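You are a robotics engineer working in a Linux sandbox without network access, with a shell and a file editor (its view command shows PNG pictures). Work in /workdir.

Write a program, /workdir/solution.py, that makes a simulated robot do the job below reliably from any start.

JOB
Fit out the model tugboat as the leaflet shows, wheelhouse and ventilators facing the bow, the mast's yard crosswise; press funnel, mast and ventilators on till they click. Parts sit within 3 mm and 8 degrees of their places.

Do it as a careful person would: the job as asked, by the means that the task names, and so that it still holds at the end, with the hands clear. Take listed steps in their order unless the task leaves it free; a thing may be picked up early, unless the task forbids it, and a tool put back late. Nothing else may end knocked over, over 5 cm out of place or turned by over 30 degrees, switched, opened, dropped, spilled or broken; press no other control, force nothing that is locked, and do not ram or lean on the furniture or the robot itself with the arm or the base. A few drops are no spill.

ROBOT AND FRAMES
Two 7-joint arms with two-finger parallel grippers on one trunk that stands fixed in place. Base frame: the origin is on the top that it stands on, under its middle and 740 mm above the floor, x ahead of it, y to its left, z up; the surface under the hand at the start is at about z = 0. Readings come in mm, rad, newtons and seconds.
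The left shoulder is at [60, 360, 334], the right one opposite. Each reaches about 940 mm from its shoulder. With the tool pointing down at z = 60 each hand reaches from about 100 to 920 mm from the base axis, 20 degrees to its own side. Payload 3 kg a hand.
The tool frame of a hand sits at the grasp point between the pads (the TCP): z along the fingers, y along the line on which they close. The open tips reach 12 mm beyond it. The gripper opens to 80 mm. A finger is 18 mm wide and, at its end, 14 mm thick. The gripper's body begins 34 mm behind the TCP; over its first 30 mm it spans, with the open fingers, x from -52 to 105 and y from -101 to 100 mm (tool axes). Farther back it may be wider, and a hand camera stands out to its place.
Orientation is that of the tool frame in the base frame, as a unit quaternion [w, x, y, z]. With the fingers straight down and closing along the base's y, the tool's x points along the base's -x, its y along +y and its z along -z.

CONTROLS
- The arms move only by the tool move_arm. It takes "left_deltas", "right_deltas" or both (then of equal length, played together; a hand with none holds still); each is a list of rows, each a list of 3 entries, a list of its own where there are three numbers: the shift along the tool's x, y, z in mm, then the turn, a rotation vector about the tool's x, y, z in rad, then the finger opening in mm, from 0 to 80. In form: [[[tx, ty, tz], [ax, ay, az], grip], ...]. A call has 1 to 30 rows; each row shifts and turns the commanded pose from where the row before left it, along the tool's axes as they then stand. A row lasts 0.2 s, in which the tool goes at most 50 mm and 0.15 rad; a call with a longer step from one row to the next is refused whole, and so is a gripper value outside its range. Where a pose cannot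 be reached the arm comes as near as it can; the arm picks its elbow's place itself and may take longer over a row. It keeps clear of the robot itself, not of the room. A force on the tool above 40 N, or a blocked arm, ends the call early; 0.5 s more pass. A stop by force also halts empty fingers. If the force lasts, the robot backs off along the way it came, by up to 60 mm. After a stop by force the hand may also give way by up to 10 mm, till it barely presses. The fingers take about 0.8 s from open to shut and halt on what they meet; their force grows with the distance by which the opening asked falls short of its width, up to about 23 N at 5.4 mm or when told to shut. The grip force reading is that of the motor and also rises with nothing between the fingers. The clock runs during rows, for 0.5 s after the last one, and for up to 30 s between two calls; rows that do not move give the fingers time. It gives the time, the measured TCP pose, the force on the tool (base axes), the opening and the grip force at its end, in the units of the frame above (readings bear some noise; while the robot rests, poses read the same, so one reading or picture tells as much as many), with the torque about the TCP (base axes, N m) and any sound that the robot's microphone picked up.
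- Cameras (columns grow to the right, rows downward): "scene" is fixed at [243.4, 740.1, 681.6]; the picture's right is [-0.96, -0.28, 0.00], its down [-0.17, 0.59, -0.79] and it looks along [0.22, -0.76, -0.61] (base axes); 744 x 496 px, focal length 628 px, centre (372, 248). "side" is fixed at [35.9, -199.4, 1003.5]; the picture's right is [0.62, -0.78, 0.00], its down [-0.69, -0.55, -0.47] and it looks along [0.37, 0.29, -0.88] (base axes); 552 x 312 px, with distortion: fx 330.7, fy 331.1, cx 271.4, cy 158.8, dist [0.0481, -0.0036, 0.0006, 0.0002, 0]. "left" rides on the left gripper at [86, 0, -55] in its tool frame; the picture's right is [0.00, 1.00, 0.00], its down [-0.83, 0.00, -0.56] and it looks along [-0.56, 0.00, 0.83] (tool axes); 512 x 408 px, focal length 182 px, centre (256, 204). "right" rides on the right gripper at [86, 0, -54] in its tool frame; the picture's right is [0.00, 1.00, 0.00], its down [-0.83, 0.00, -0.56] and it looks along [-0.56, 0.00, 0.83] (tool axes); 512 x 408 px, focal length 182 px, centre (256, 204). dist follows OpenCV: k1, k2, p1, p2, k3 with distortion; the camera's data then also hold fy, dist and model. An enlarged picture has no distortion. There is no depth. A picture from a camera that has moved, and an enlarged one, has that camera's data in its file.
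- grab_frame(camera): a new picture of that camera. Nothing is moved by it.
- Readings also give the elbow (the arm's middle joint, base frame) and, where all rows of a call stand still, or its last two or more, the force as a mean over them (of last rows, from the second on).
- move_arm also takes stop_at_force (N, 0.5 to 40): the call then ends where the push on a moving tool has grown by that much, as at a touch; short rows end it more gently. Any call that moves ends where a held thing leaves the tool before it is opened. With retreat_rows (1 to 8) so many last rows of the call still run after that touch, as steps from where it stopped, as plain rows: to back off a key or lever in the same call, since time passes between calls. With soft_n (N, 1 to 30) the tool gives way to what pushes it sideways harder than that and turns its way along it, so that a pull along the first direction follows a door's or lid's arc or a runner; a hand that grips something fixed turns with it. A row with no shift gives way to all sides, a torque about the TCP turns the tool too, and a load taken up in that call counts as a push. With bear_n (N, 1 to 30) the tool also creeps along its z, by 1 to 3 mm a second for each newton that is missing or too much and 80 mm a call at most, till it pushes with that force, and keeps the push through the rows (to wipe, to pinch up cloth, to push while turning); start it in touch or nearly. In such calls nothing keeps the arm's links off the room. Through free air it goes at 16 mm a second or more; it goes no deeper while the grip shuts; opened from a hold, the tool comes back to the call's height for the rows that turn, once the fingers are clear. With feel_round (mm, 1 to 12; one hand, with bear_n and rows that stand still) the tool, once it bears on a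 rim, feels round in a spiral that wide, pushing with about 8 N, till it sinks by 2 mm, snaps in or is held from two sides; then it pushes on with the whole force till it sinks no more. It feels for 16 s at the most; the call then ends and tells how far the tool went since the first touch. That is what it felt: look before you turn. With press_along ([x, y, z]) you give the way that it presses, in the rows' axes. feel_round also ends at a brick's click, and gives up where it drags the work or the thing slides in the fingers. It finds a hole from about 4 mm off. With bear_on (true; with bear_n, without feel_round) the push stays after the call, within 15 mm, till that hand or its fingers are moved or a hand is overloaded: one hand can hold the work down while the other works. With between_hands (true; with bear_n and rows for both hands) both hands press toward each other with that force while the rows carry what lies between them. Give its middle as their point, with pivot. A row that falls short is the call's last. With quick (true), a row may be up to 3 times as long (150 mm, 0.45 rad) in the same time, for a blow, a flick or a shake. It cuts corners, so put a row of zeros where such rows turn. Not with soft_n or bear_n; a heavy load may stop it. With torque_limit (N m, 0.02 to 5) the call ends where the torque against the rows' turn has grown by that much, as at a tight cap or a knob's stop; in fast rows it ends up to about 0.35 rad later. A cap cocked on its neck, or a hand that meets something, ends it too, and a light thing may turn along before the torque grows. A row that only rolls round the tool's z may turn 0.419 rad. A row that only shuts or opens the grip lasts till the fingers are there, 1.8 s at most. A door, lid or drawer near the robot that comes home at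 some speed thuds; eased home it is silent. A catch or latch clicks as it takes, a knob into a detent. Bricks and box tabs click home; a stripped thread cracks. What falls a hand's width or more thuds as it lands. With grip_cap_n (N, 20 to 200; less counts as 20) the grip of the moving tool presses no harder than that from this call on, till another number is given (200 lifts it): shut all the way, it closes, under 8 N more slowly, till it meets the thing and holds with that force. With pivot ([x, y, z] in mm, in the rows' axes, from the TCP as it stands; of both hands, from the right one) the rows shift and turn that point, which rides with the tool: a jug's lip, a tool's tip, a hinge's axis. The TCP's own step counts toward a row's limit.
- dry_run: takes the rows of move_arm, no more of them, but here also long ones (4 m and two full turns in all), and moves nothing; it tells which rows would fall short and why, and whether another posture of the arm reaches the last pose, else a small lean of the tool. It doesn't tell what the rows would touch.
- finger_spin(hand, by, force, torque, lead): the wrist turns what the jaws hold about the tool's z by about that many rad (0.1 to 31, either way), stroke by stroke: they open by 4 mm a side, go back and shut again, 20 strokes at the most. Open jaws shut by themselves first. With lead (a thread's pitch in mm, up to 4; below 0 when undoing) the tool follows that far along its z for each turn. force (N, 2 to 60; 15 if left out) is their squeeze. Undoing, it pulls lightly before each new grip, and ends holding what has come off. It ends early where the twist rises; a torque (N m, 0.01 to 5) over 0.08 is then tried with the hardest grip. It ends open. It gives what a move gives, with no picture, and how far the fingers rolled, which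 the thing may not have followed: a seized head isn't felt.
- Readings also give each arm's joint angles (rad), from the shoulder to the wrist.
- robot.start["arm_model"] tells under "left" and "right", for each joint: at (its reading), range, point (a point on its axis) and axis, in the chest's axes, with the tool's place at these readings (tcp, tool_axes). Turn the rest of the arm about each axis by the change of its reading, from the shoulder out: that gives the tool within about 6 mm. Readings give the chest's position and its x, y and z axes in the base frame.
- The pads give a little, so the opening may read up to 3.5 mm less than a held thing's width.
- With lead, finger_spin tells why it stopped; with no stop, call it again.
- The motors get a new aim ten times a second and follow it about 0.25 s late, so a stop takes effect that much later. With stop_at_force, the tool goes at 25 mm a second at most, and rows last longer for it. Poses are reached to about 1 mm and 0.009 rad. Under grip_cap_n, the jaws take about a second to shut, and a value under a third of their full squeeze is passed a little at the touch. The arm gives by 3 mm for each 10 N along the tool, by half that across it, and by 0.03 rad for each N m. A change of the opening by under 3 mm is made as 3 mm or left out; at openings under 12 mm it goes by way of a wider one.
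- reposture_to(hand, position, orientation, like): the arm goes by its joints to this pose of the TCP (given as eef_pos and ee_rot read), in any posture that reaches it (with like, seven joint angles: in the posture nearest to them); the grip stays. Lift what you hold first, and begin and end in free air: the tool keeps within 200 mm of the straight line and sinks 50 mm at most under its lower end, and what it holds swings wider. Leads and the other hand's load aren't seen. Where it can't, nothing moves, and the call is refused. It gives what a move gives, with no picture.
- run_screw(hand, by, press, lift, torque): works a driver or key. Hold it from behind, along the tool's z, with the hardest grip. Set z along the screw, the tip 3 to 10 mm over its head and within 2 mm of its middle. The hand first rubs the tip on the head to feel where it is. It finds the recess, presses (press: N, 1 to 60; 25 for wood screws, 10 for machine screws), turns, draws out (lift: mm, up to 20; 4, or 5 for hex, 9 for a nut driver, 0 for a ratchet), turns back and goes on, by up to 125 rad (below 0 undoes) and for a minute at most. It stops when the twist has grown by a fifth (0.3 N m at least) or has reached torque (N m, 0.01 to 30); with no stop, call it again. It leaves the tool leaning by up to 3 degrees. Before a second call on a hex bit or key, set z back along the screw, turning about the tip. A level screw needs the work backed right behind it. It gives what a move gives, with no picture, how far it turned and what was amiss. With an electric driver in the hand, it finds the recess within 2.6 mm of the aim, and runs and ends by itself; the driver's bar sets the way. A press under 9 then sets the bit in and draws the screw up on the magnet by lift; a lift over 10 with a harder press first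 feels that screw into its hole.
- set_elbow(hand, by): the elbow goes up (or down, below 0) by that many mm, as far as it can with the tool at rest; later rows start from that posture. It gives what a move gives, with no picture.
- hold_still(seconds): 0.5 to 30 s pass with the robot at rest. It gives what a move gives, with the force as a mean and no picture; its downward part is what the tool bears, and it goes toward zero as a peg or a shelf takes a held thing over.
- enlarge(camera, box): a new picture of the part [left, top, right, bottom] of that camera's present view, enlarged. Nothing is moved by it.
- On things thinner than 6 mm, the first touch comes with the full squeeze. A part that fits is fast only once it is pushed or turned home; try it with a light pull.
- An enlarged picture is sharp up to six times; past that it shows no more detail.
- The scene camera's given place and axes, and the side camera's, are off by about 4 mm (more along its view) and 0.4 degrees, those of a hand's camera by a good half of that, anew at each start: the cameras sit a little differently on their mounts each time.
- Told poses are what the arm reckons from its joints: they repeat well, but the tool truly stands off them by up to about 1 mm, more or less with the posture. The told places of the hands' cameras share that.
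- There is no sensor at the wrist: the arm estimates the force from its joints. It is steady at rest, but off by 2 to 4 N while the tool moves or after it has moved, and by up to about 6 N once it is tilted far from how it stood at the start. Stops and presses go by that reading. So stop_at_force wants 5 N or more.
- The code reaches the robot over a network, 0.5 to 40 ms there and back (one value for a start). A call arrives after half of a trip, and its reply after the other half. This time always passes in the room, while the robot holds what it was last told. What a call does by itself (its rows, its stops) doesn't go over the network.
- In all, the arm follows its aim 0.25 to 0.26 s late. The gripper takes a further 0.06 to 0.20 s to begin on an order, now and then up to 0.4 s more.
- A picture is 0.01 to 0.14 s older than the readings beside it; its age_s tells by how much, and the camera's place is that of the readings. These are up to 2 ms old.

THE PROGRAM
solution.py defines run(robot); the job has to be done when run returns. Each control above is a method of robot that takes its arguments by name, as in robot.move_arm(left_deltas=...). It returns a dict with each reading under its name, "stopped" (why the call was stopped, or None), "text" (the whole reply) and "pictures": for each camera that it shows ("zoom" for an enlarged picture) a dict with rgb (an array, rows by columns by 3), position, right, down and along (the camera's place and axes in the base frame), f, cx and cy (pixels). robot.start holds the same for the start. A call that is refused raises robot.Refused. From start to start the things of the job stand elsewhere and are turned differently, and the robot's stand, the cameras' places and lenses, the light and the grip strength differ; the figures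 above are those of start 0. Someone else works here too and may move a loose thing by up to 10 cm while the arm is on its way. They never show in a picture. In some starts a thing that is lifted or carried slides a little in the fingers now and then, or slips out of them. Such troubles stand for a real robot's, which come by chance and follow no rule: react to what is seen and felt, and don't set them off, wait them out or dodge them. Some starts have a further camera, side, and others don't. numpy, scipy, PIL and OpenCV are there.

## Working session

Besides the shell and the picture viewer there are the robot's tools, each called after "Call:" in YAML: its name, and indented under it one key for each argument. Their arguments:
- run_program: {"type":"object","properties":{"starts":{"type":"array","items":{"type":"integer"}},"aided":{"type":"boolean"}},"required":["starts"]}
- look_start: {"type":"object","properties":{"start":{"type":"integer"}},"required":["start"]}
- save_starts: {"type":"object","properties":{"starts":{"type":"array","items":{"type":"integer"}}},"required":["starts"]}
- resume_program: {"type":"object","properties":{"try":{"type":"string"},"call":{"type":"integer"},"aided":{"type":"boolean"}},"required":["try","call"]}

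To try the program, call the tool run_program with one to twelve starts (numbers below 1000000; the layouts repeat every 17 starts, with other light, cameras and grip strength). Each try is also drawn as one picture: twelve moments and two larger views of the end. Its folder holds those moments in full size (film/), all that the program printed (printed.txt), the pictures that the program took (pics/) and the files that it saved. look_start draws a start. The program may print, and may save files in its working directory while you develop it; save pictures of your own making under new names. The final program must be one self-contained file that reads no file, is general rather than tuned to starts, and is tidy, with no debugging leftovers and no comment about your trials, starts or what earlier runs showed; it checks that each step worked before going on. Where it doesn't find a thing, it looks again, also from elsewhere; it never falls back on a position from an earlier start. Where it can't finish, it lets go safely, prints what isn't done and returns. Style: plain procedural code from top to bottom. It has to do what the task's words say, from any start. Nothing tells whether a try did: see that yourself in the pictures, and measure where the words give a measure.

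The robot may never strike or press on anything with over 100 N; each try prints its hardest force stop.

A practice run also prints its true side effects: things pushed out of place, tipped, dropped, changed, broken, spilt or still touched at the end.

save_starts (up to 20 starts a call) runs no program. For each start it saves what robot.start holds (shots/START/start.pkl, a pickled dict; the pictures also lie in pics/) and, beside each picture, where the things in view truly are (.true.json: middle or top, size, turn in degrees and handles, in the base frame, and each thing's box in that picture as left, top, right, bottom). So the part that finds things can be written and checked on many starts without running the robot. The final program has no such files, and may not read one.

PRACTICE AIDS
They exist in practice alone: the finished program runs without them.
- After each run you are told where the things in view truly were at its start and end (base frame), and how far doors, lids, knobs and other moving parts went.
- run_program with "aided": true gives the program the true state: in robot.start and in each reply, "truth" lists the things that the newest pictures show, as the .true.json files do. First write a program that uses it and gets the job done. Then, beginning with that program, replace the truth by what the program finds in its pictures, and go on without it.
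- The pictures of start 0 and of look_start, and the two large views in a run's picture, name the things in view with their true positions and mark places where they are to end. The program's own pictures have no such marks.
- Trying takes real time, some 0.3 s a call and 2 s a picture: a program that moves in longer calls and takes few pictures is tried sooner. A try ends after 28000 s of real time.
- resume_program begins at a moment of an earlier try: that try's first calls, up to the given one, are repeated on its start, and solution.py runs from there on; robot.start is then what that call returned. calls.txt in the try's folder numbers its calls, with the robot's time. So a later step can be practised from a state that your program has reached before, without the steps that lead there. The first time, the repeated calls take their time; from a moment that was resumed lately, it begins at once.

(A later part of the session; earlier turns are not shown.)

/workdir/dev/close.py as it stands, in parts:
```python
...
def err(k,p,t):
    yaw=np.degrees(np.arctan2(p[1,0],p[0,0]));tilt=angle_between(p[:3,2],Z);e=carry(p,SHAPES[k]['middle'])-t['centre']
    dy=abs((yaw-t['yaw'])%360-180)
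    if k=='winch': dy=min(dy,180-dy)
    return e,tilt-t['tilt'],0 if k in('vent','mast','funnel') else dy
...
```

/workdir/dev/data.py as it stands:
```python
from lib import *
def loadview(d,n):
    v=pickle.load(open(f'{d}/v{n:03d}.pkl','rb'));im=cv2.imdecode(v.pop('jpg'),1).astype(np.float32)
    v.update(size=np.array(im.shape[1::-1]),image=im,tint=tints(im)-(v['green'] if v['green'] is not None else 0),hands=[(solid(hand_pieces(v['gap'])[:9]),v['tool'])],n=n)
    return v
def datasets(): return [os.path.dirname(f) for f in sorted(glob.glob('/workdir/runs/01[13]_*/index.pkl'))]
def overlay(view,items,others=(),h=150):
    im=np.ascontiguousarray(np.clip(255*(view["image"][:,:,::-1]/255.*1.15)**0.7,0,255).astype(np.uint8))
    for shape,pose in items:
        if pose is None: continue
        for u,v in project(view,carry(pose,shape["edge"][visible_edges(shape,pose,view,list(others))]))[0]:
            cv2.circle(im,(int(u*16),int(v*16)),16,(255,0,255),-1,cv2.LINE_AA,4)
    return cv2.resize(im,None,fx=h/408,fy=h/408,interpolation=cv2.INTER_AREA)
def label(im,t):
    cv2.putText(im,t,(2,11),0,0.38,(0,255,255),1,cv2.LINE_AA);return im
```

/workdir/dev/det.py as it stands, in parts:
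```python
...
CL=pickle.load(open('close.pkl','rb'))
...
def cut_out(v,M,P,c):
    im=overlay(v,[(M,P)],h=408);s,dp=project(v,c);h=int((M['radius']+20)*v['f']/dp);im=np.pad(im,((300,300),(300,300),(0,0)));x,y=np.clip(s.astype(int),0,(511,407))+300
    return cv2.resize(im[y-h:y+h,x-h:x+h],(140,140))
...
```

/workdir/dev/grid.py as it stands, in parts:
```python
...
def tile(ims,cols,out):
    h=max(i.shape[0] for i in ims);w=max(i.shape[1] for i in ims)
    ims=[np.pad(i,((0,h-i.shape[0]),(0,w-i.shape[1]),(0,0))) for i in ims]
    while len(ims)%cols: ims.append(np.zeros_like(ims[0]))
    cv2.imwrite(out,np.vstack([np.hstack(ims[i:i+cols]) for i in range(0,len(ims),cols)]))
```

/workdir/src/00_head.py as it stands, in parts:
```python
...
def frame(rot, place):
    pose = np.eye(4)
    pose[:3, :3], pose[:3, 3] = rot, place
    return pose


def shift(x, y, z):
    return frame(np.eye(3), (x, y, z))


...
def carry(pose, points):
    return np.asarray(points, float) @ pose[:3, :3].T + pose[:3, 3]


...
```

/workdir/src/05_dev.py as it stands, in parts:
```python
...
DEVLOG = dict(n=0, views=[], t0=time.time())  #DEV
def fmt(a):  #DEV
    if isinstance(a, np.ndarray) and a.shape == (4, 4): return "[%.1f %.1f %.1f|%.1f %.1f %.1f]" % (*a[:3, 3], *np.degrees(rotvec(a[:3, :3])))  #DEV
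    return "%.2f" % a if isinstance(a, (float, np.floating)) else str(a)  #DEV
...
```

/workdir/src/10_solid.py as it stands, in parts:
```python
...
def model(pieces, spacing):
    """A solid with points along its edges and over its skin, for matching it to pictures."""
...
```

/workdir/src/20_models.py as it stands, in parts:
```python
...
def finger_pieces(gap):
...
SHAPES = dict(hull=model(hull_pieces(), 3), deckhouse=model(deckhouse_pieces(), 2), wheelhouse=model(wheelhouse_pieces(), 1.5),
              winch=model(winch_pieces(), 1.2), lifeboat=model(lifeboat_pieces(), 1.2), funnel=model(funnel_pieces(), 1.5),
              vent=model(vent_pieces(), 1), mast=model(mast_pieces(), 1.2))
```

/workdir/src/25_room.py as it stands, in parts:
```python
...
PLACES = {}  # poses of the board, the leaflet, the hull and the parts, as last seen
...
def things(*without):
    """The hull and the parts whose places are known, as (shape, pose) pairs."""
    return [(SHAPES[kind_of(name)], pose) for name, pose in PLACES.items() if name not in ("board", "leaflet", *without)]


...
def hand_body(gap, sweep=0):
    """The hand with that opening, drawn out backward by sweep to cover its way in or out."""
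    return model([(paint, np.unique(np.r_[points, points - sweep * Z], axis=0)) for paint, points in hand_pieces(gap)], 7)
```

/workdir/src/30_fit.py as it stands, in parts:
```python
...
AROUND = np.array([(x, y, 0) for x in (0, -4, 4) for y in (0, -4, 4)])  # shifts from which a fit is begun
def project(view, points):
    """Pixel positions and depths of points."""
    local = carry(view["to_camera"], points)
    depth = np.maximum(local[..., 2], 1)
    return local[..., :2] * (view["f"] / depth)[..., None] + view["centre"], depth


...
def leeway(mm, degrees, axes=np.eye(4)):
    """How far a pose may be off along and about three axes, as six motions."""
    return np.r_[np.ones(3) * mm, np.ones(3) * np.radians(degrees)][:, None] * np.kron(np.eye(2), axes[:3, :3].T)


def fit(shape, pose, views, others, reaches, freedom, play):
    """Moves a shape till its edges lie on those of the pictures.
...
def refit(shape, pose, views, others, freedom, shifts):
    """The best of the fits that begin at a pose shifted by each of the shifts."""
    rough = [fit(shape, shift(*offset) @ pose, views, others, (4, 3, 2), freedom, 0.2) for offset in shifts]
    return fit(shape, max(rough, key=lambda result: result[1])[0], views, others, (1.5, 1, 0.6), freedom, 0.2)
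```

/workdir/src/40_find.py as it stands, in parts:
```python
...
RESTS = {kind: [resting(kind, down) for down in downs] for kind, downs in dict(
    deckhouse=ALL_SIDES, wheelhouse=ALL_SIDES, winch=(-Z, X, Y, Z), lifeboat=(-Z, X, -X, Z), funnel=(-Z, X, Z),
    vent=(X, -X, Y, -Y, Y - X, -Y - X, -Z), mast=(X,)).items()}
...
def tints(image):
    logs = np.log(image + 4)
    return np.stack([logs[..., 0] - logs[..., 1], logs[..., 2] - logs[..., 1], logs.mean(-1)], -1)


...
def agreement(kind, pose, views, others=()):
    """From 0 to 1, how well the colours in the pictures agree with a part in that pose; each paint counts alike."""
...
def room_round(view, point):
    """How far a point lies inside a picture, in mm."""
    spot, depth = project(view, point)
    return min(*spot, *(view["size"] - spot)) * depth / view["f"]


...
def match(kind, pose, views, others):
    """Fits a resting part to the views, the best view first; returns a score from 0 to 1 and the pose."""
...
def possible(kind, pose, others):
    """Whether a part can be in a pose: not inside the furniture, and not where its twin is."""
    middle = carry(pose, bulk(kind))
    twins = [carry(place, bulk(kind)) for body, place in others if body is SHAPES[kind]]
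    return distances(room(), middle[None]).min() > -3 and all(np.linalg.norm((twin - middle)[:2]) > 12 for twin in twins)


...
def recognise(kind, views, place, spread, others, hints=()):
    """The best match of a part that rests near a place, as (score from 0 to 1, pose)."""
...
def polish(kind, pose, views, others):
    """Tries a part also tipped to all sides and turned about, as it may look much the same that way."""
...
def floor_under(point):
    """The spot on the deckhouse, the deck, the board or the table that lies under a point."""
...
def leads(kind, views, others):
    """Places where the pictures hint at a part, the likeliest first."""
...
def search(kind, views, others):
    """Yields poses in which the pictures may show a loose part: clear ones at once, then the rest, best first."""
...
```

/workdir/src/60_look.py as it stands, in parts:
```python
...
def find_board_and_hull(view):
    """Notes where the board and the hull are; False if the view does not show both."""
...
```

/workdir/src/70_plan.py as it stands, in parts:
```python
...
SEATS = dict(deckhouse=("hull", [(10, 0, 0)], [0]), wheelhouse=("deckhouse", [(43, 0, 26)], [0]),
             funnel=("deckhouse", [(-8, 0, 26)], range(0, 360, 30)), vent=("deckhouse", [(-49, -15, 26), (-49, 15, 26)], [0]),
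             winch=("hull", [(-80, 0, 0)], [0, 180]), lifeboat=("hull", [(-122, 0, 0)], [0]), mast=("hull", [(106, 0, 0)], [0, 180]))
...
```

View /tmp/m.png

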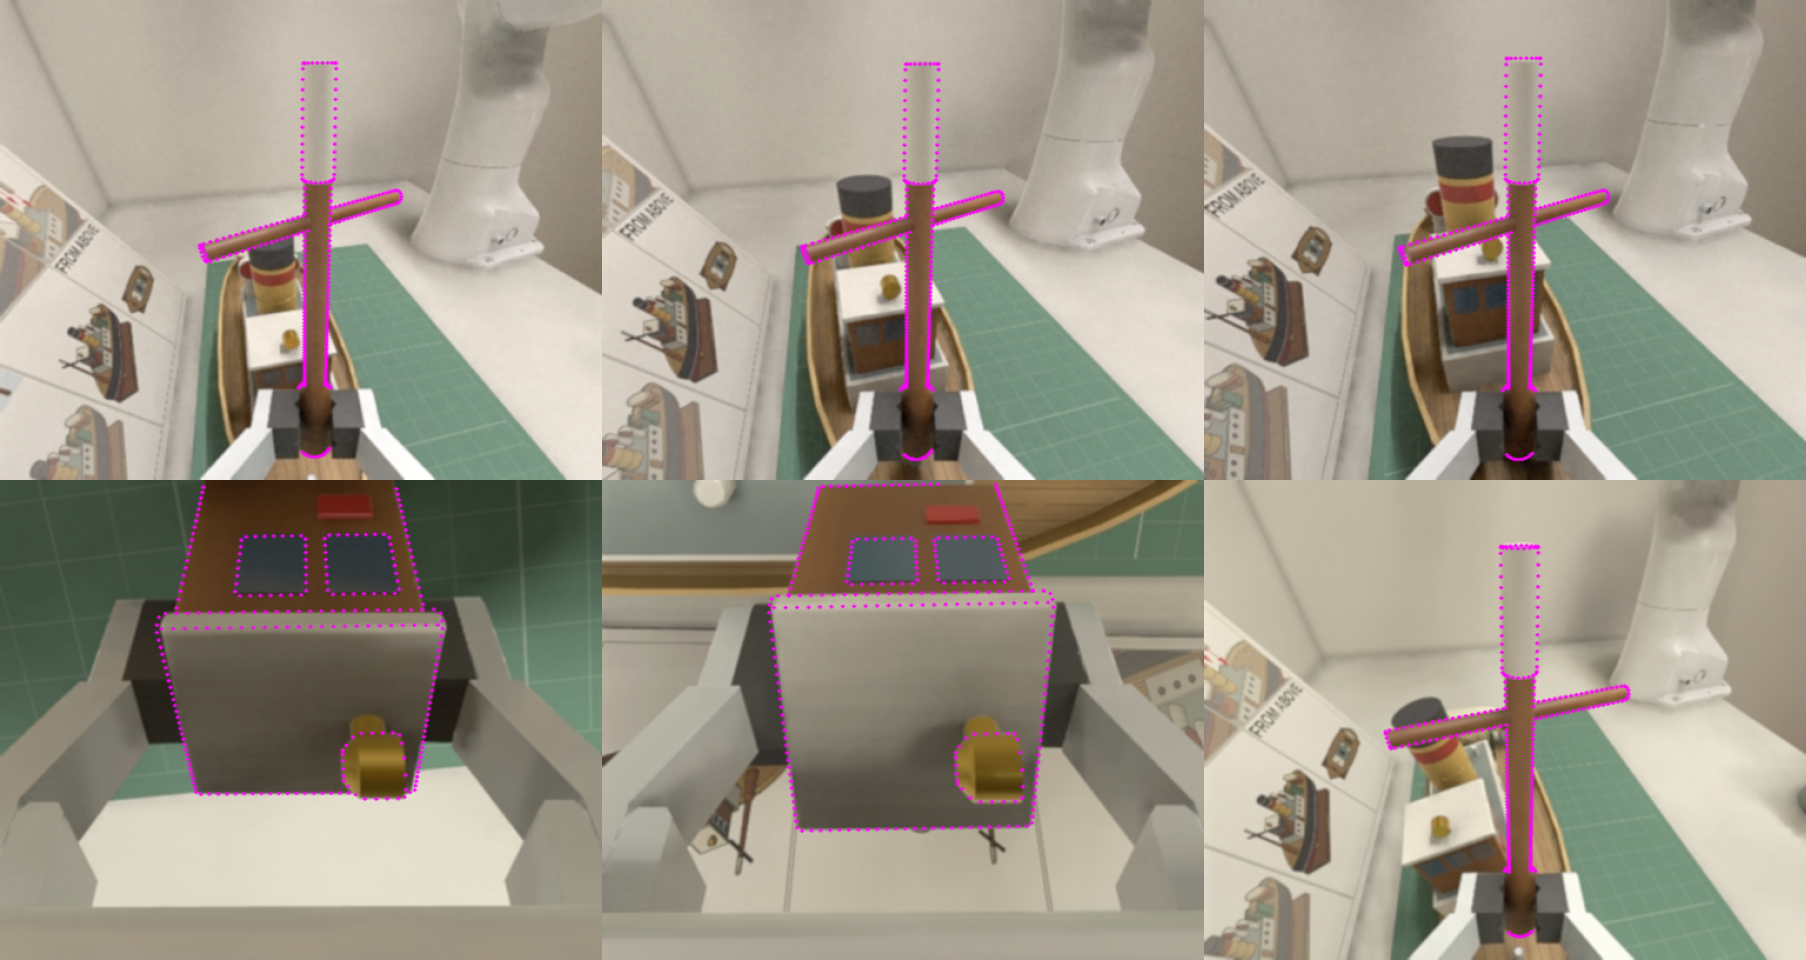

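```bash
cd /workdir/dev; export OMP_NUM_THREADS=1 OPENBLAS_NUM_THREADS=1; cat > t7.py <<'E'
from data import *
from multiprocessing import Pool
import re
cv2.setNumThreads(1)
def one(f):
    d=os.path.dirname(f);m=re.match(r's(\d+)_([a-z]+)(\d?)_(\w+)',os.path.basename(f));n=int(m[1]);name=m[2]+(' '+m[3] if m[3] else '');k=m[2];tag=m[4]
    v=loadview(d,n);PLACES.clear();PLACES.update(v['places'])
    if tag=='carrier':
        c=SEATS[k][0];v['hands'].append((SHAPES[k],v['tool']@v['load'][name]))
        p,s=refit(SHAPES[c],PLACES[c],[v],things(name,c),leeway((2,2,0.7),(0.2,0.2,1)),AROUND[:5]);return 'carrier '+c,DEVLOG['parts'][0],s,d[-8:],n
    if tag in('take','near','left') and name in PLACES:
        p,s=refit(SHAPES[k],PLACES[name],[v],things(name),leeway((3,3,1),(1,1,2)),AROUND[:3]);return tag+' '+k,DEVLOG['parts'][0],s,d[-8:],n
if __name__=='__main__':
    F=[f for p in ('021_start[01789]','020_start*') for t in ('carrier','take','near','left') for f in sorted(glob.glob('/workdir/runs/%s/s*_%s.jpg'%(p,t)))]
    F=[f for f in F if 'places' in pickle.load(open(os.path.dirname(f)+'/v'+os.path.basename(f)[1:4]+'.pkl','rb'))]
    R=[r for r in Pool(2).map(one,F,4) if r]
    for k in sorted({r[0] for r in R}):
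        Q=sorted([r for r in R if r[0]==k],key=lambda r:r[2]);print(k,len(Q),'med %.2f>%.2f'%(np.median([r[1] for r in Q]),np.median([r[2] for r in Q])),' '.join('%.2f>%.2f'%r[1:3] for r in Q[:4]))
    f=model(finger_pieces(81.2),1);out=[]
    for d in sorted(glob.glob('/workdir/runs/02[01]_*')):
        for n in (1,3):
            v=dict(loadview(d,n),hands=[]);s=[(fit(f,v['tool']@shift(*st),[v],(),(4,3,2,1.5,1),leeway(3,0),0.001)[1],DEVLOG['parts'][0]) for st in ((0,0,0),(2,0,3),(-2,0,-3),(0,3,0),(0,-3,0))]
            out.append('%.2f>%.2f'%max(s)[::-1])
    print('mount',out);out=[]
    for d in sorted(glob.glob('/workdir/runs/02[01]_*')):
        for n in (2,4):
            PLACES.clear();v=loadview(d,n);v['tint']=tints(v['image'])-loadview(d,5+3*(n==2))['green'] if v['green'] is None else v['tint']
            note=lambda *a: out.append('%.2f'%a[-1]); find_board_and_hull.__globals__['note']=note; find_board_and_hull(v)
    print('hull',out)
E
time python t7.py; grep -h " board " ../runs/02[01]*/log.txt | awk '{printf "%s ", $NF}' | cut -c1-300
```

```text
carrier deckhouse 129 med 0.90>0.88 0.34>0.25 0.32>0.25 0.35>0.28 0.75>0.67
carrier hull 135 med 0.94>0.91 0.66>0.49 0.64>0.60 0.79>0.67 0.78>0.70
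left deckhouse 11 med 0.85>0.81 0.73>0.72 0.82>0.76 0.83>0.79 0.85>0.79
left funnel 11 med 0.83>0.82 0.82>0.79 0.81>0.79 0.83>0.81 0.83>0.82
left lifeboat 22 med 0.96>0.95 0.83>0.73 0.81>0.73 0.79>0.78 0.86>0.82
left mast 11 med 0.83>0.82 0.68>0.57 0.68>0.67 0.71>0.69 0.78>0.76
left vent 20 med 0.85>0.82 0.84>0.00 0.74>0.72 0.80>0.74 0.78>0.75
left wheelhouse 22 med 0.74>0.73 0.63>0.58 0.64>0.61 0.62>0.61 0.67>0.65
left winch 22 med 0.75>0.73 0.70>0.67 0.70>0.68 0.70>0.68 0.71>0.70
near deckhouse 11 med 0.82>0.78 0.74>0.74 0.81>0.74 0.80>0.76 0.82>0.77
near funnel 12 med 0.89>0.89 0.84>0.84 0.86>0.85 0.87>0.85 0.87>0.87
near lifeboat 12 med 0.92>0.91 0.84>0.83 0.86>0.84 0.88>0.85 0.87>0.86
near mast 19 med 0.83>0.82 0.69>0.67 0.69>0.68 0.70>0.69 0.71>0.69
near vent 44 med 0.88>0.87 0.84>0.00 0.74>0.67 0.78>0.69 0.76>0.74
near wheelhouse 11 med 0.77>0.76 0.73>0.72 0.73>0.72 0.75>0.74 0.77>0.74
near winch 18 med 0.80>0.79 0.18>0.15 0.73>0.69 0.75>0.71 0.77>0.74
take deckhouse 11 med 0.84>0.79 0.77>0.76 0.78>0.77 0.82>0.77 0.85>0.79
take funnel 12 med 0.88>0.86 0.82>0.81 0.86>0.86 0.86>0.86 0.88>0.86
take lifeboat 12 med 0.95>0.95 0.85>0.85 0.90>0.86 0.87>0.87 0.90>0.88
take mast 25 med 0.82>0.79 0.72>0.61 0.78>0.71 0.77>0.73 0.75>0.73
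take vent 52 med 0.87>0.86 0.43>0.39 0.68>0.66 0.69>0.68 0.80>0.70
take wheelhouse 13 med 0.74>0.72 0.13>0.12 0.18>0.17 0.70>0.69 0.72>0.70
take winch 18 med 0.77>0.75 0.73>0.69 0.71>0.70 0.72>0.71 0.74>0.72
mount ['0.53>0.51', '0.52>0.50', '0.53>0.51', '0.51>0.50', '0.55>0.53', '0.55>0.53', '0.52>0.51', '0.53>0.52', '0.48>0.45', '0.54>0.52', '0.46>0.43', '0.52>0.50', '0.56>0.55', '0.52>0.50', '0.52>0.49', '0.53>0.51', '0.48>0.46', '0.52>0.50', '0.52>0.50', '0.51>0.48', '0.53>0.50', '0.53>0.51', '0.46>0.43', '0.52>0.50']
hull ['0.79', '0.81', '0.71', '0.74', '0.54', '0.62', '0.63', '0.64', '0.61', '0.69', '0.73', '0.72', '0.64', '0.64', '0.66', '0.61', '0.63', '0.65', '0.69', '0.61', '0.65', '0.65', '0.73', '0.73']
0.80 0.81 0.76 0.75 0.75 0.74 0.73 0.75 0.55 0.63 0.65 0.65 0.57 0.58 0.64 0.70 0.74 0.73 0.70 0.65 0.69 0.64 0.68 0.64 0.65 0.65 0.68 0.63 0.60 0.54 0.61 0.56 0.61 0.55 0.64 0.66 0.57 0.60 0.54 0.58 0.55 0.57 0.38 0.59 0.56 0.52 0.55 0.31 0.31 0.36 0.35 0.37 0.30 0.32 0.29 0.40 0.36 0.53 0.49 0.49 
real	0m59.803s
user	1m24.130s
sys	0m0.455s
```

```bash
cd /workdir/dev; export OMP_NUM_THREADS=1 OPENBLAS_NUM_THREADS=1; time python close.py; time python det.py
```

```text
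deckhouse min [np.float64(0.44), np.float64(0.63), np.float64(0.66)] t2.4 rms [1.2 1.3 1.7] [('22', np.float64(0.44), array([-0., -3., -6.]), 145, 0)]
funnel min [np.float64(0.71), np.float64(0.75), np.float64(0.76)] t2.1 rms [1.  0.9 0.2] []
wheelhouse min [np.float64(0.54), np.float64(0.58), np.float64(0.58)] t1.6 rms [1.4 0.9 0.3] []
lifeboat min [np.float64(0.7), np.float64(0.72), np.float64(0.72)] t1.3 rms [1.5 1.4 0.4] [('18', np.float64(0.72), array([-0.,  4., -0.]), 0, 0), ('25', np.float64(0.81), array([1., 0., 0.]), 3, 0), ('27', np.float64(0.72), array([ 3.,  2., -0.]), 0, 0)]
winch min [np.float64(0.57), np.float64(0.57), np.float64(0.59)] t1.4 rms [1.2 1.1 0.3] []
mast min [np.float64(0.5), np.float64(0.57), np.float64(0.62)] t2.3 rms [1.6 1.2 0.5] [('29', np.float64(0.57), array([2., 3., 1.]), 0, 0)]
vent min [np.float64(0.52), np.float64(0.58), np.float64(0.62)] t1.0 rms [1.2 0.9 0.4] []
17:00000000 62s  18:00000000 52s  22:00000000 94s  23:00000001 59s  24:00000000 51s  25:00000000 97s  27:0000X000 63s  19:00000000 42s  20:00000000 78s  21:00000000 97s  29:00000000 38s  30:00000000 62s  33:00000000 14s
real	1m30.652s
user	2m48.008s
sys	0m0.227s

real	7m3.169s
user	13m15.454s
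sys	0m10.788s
```

```bash
cd /workdir/dev; export OMP_NUM_THREADS=1 OPENBLAS_NUM_THREADS=1; cp /tmp/m.png /tmp/det.png; cat > t8.py <<'E'
from close import *
d=[x for x in datasets() if x.endswith('22')][0]
I=pickle.load(open(d+'/index.pkl','rb'));PLACES.update(I['places']);ims=[]
for k,c,a,b in I['close']:
    if k!='deckhouse': continue
    t=[t for t in I['truth'] if np.allclose(t['centre'],c)][0];print(t)
    V=[loadview(d,a),loadview(d,b)]
    for seed in range(4):
        np.random.seed(seed);p=np.r_[c[:2]+np.random.normal(size=2)*2,floor_under(c)[2]]
        s,P=recognise(k,V,p,14,things());s2,P2=polish(k,P,V,things());print('%.2f %.2f'%(s,s2),fmt(P),fmt(P2),err(k,P2,t))
        ims.append(label(overlay(V[0],[(SHAPES[k],P2)],h=300),'%.2f'%s2))
tile(ims,4,'/tmp/m.png')
a=cv2.imread('/tmp/m.png');b=cv2.imread('/tmp/det.png');W=max(a.shape[1],b.shape[1])
cv2.imwrite('/tmp/m.png',np.vstack([np.pad(x,((0,0),(0,W-x.shape[1]),(0,0))) for x in (a,b)]))
E
python t8.py
```

```text
{'name': 'deckhouse', 'centre': [162.0, 124.0, 25.0], 'size': [130.0, 52.0, 35.0], 'yaw': 24.0, 'tilt': 18, 'foot_top_z': [0.0, 49.0]}
0.53 0.72 [162.1 120.5 7.4|4.3 -20.1 -154.6] [162.7 119.1 7.7|4.9 -24.3 -154.0] (array([-1.42,  0.02, -0.61]), np.float64(-0.1302914627137639), np.float64(0.2500453770620936))
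0.72 0.72 [162.7 119.1 7.7|4.9 -24.3 -154.0] [162.7 119.1 7.7|4.9 -24.3 -154.0] (array([-1.42,  0.02, -0.61]), np.float64(-0.13038006211214892), np.float64(0.25000455175782577))
0.72 0.72 [162.7 119.1 7.7|4.9 -24.3 -154.0] [162.7 119.1 7.7|4.9 -24.3 -154.0] (array([-1.42,  0.02, -0.61]), np.float64(-0.1302143127073805), np.float64(0.25001388809613445))
0.53 0.72 [162.2 120.2 7.3|4.4 -20.9 -154.5] [162.7 119.1 7.7|4.9 -24.3 -154.0] (array([-1.42,  0.02, -0.61]), np.float64(-0.13026400661619775), np.float64(0.2500351122041593))
```

View /tmp/m.png

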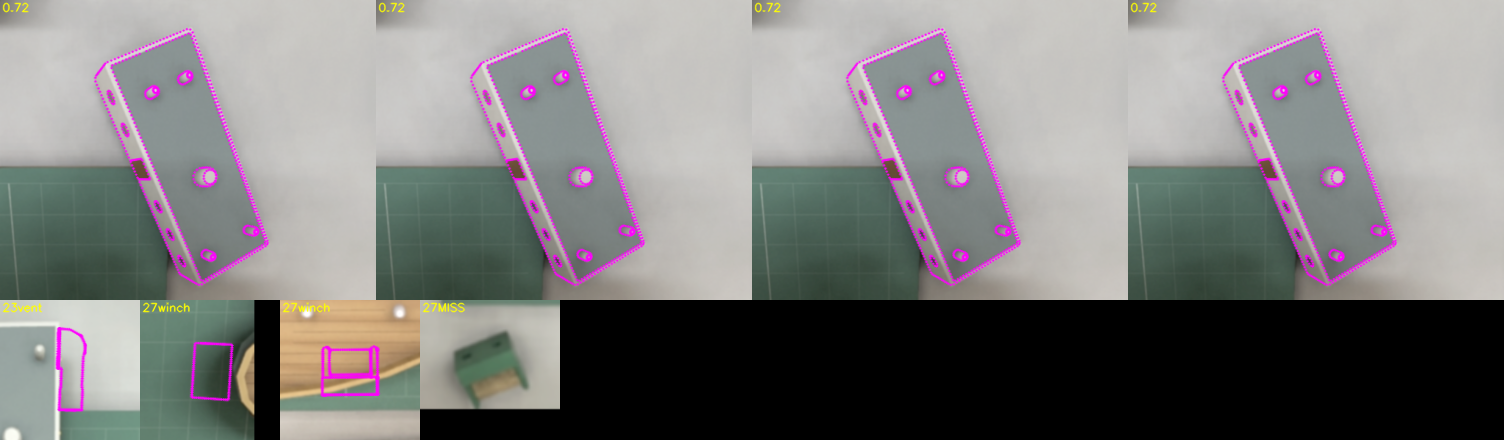

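```bash
cd /workdir/dev; export OMP_NUM_THREADS=1 OPENBLAS_NUM_THREADS=1; cat > t8.py <<'E'
from det import *
d=[x for x in datasets() if x.endswith('27')][0]
I=pickle.load(open(d+'/index.pkl','rb'));PLACES.update(I['places']);ims=[];V=[loadview(d,n) for n in I['survey']]
t=[t for t in I['truth'] if 'winch' in t['name']][0];print(t);c=np.array(t['centre'])
for x in CL:
    if x[0]==d and x[3] in('deckhouse','funnel','wheelhouse','lifeboat'): PLACES[x[3]]=x[5]
    if x[0]==d and x[3]=='winch': print(fmt(x[5]),x[4]); s,P=match('winch',x[5],sorted(V,key=lambda v:-v['f']/project(v,c)[1]*min(1,room_round(v,c)/30))[:3],things());print('from truth',s,fmt(P),DEVLOG['parts'],agreement('winch',P,V))
L=leads('winch',V,things());print([int(np.linalg.norm((l-c)[:2])) for l in L])
for l in L[:12]:
    if np.linalg.norm((l-c)[:2])<30:
        s,P=recognise('winch',V,l,8+0.35*SHAPES['winch']['radius'],things());print(s,fmt(P),DEVLOG['parts'],possible('winch',P,things()))
        v=max(V,key=lambda v:v['f']/project(v,c)[1]*min(1,room_round(v,c)/30));ims.append(cv2.resize(cut_out(v,SHAPES['winch'],P,c),(300,300)))
print([fmt(r) for r in RESTS['winch']])
tile(ims,4,'/tmp/m.png')
E
python t8.py
```

```text
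{'name': 'towing winch', 'centre': [534.0, -255.0, 11.0], 'size': [22.0, 34.0, 30.0], 'yaw': 23.0, 'tilt': 96, 'foot_top_z': [-2.0, 23.0]}
[520.6 -260.8 12.0|-19.6 94.3 17.4] 0.7688148576199766
from truth 0.685050455503014 [520.6 -260.6 12.2|-20.0 93.3 16.0] (np.float64(0.7547466564160056), np.float64(0.740383606307932)) 0.7971797755107765
[135, 142, 153, 369, 401, 344, 347, 98, 316, 351, 484, 358, 156, 348, 458, 367, 25, 499, 271]
['[-0.3 -0.8 0.0|0.0 0.0 0.0]', '[-9.8 -0.8 12.0|0.0 96.4 0.0]', '[-0.3 -9.9 17.0|-90.0 0.0 0.0]', '[0.7 0.5 29.7|-144.0 108.0 -0.0]']Traceback (most recent call last):
  File "/workdir/dev/t8.py", line 14, in <module>
    tile(ims,4,'/tmp/m.png')
    ~~~~^^^^^^^^^^^^^^^^^^^^
  File "/workdir/dev/grid.py", line 19, in tile
    h=max(i.shape[0] for i in ims);w=max(i.shape[1] for i in ims)
ValueError: max() iterable argument is empty
```

```bash
cd /workdir/dev; export OMP_NUM_THREADS=1 OPENBLAS_NUM_THREADS=1; cat > t9.py <<'E'
from lib import *
import re
def pose(m): return frame(Rotation.from_rotvec(np.radians(np.array(m[1].split(),float))).as_matrix(),np.array(m[0].split(),float))
H=hand_body(40);ok={'own':[],'other':[]}
for d in sorted(glob.glob('/workdir/runs/02[01]_*')):
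    seen=set()
    for l in open(d+'/log.txt'):
        m=re.search(r'(refused (l|r)\w+|~ rep (l|r) t[\d.]+) \[([-\d. ]+)\|([-\d. ]+)\]',l)
        if not m: continue
        s=1 if (m[2] or m[3])=='l' else -1;P=pose((m[4],m[5]));pts=carry(P,np.r_[H['dots'],H['corners']])
        own=np.linalg.norm(pts[:,:2]-(60,360*s),axis=1);oth=np.linalg.norm(pts[:,:2]-(60,-360*s),axis=1);post=np.linalg.norm(pts[:,:2],axis=1)
        if m[2]:
            key=tuple((P[:3,3]/20).round())
            if key not in seen: print(d[-7:],m[2],fmt(P),'own %.0f other %.0f (z%.0f) post %.0f (z%.0f)'%(own.min(),oth.min(),pts[oth.argmin(),2],post.min(),pts[post.argmin(),2]))
            seen.add(key)
        else: ok['own'].append(int(own.min()));ok['other'].append(int(oth.min()))
print({k:sorted(v)[:14] for k,v in ok.items()})
E
python t9.py
```

```text
start12 l [215.9 -249.0 147.5|-166.3 -68.9 -0.0] own 532 other 135 (z282) post 227 (z182)
start12 l [162.3 -210.2 300.3|0.6 -158.9 -3.9] own 480 other 107 (z334) post 192 (z344)
start12 l [146.0 -211.8 298.8|8.9 -154.0 1.7] own 476 other 106 (z337) post 172 (z338)
start12 r [263.5 289.1 139.6|-166.3 68.9 -0.0] own 582 other 161 (z220) post 289 (z265)
start12 l [243.7 -276.2 103.7|179.5 11.6 0.0] own 558 other 147 (z149) post 276 (z228)
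start12 l [91.8 -193.6 207.0|-155.9 -90.0 -0.0] own 461 other 114 (z287) post 127 (z241)
start12 l [151.5 -216.3 111.0|-173.8 -46.6 -0.0] own 482 other 116 (z246) post 161 (z145)
start12 l [151.5 -216.3 231.0|155.9 90.0 0.0] own 495 other 112 (z366) post 166 (z356)
start12 l [82.8 -139.3 303.7|-61.7 -148.9 -10.9] own 432 other 106 (z415) post 80 (z389)
start12 l [108.7 -131.0 305.1|-59.8 -149.2 -9.4] own 424 other 117 (z418) post 87 (z390)
_start2 l [225.4 -303.3 111.1|165.6 69.2 0.4] own 587 other 120 (z191) post 273 (z235)
_start2 l [258.5 -279.5 139.2|166.3 68.9 0.0] own 571 other 159 (z219) post 278 (z179)
_start3 l [223.9 -249.2 108.2|149.8 89.2 -13.1] own 533 other 151 (z162) post 225 (z228)
_start4 l [256.3 -263.4 147.7|166.3 68.9 0.0] own 555 other 164 (z193) post 266 (z273)
_start4 r [225.0 232.7 225.9|93.1 137.1 -25.0] own 558 other 113 (z264) post 237 (z276)
_start4 l [284.4 -331.6 147.7|0.0 180.0 0.0] own 624 other 119 (z209) post 351 (z192)
_start9 r [181.3 234.2 137.0|-166.3 68.9 -0.0] own 512 other 117 (z272) post 193 (z262)
_start9 r [188.7 233.7 124.9|-157.2 65.1 27.7] own 489 other 148 (z185) post 197 (z160)
_start9 r [193.1 239.0 124.9|-157.2 65.1 27.7] own 495 other 146 (z185) post 204 (z160)
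_start9 r [207.0 243.5 137.4|-157.2 65.1 27.7] own 503 other 153 (z197) post 217 (z164)
_start0 l [213.6 -179.2 140.0|-116.4 -116.4 -20.5] own 478 other 126 (z401) post 206 (z178)
_start6 l [167.6 -166.7 281.6|11.1 164.7 -1.8] own 424 other 109 (z398) post 131 (z552)
_start7 l [258.3 -293.7 201.5|0.0 180.0 0.0] own 580 other 106 (z263) post 307 (z246)
_start8 l [199.0 -248.4 150.9|157.2 65.1 -27.7] own 505 other 144 (z211) post 214 (z199)
_start8 r [181.1 169.6 270.2|149.6 78.0 -26.4] own 506 other 109 (z381) post 212 (z330)
_start8 r [182.6 172.6 256.9|155.0 80.5 -13.3] own 500 other 114 (z376) post 205 (z310)
_start8 r [200.8 201.3 286.5|-148.3 -94.6 -25.1] own 466 other 115 (z312) post 156 (z551)
_start8 r [220.9 261.5 138.1|-180.0 -0.0 -0.0] own 539 other 133 (z273) post 257 (z176)
_start9 r [181.3 234.1 136.7|166.3 -68.9 0.0] own 512 other 117 (z272) post 193 (z171)
{'own': [108, 120, 123, 142, 142, 142, 142, 142, 142, 142, 142, 142, 142, 142], 'other': [106, 106, 106, 106, 106, 107, 111, 112, 112, 113, 113, 113, 113, 113]}
```

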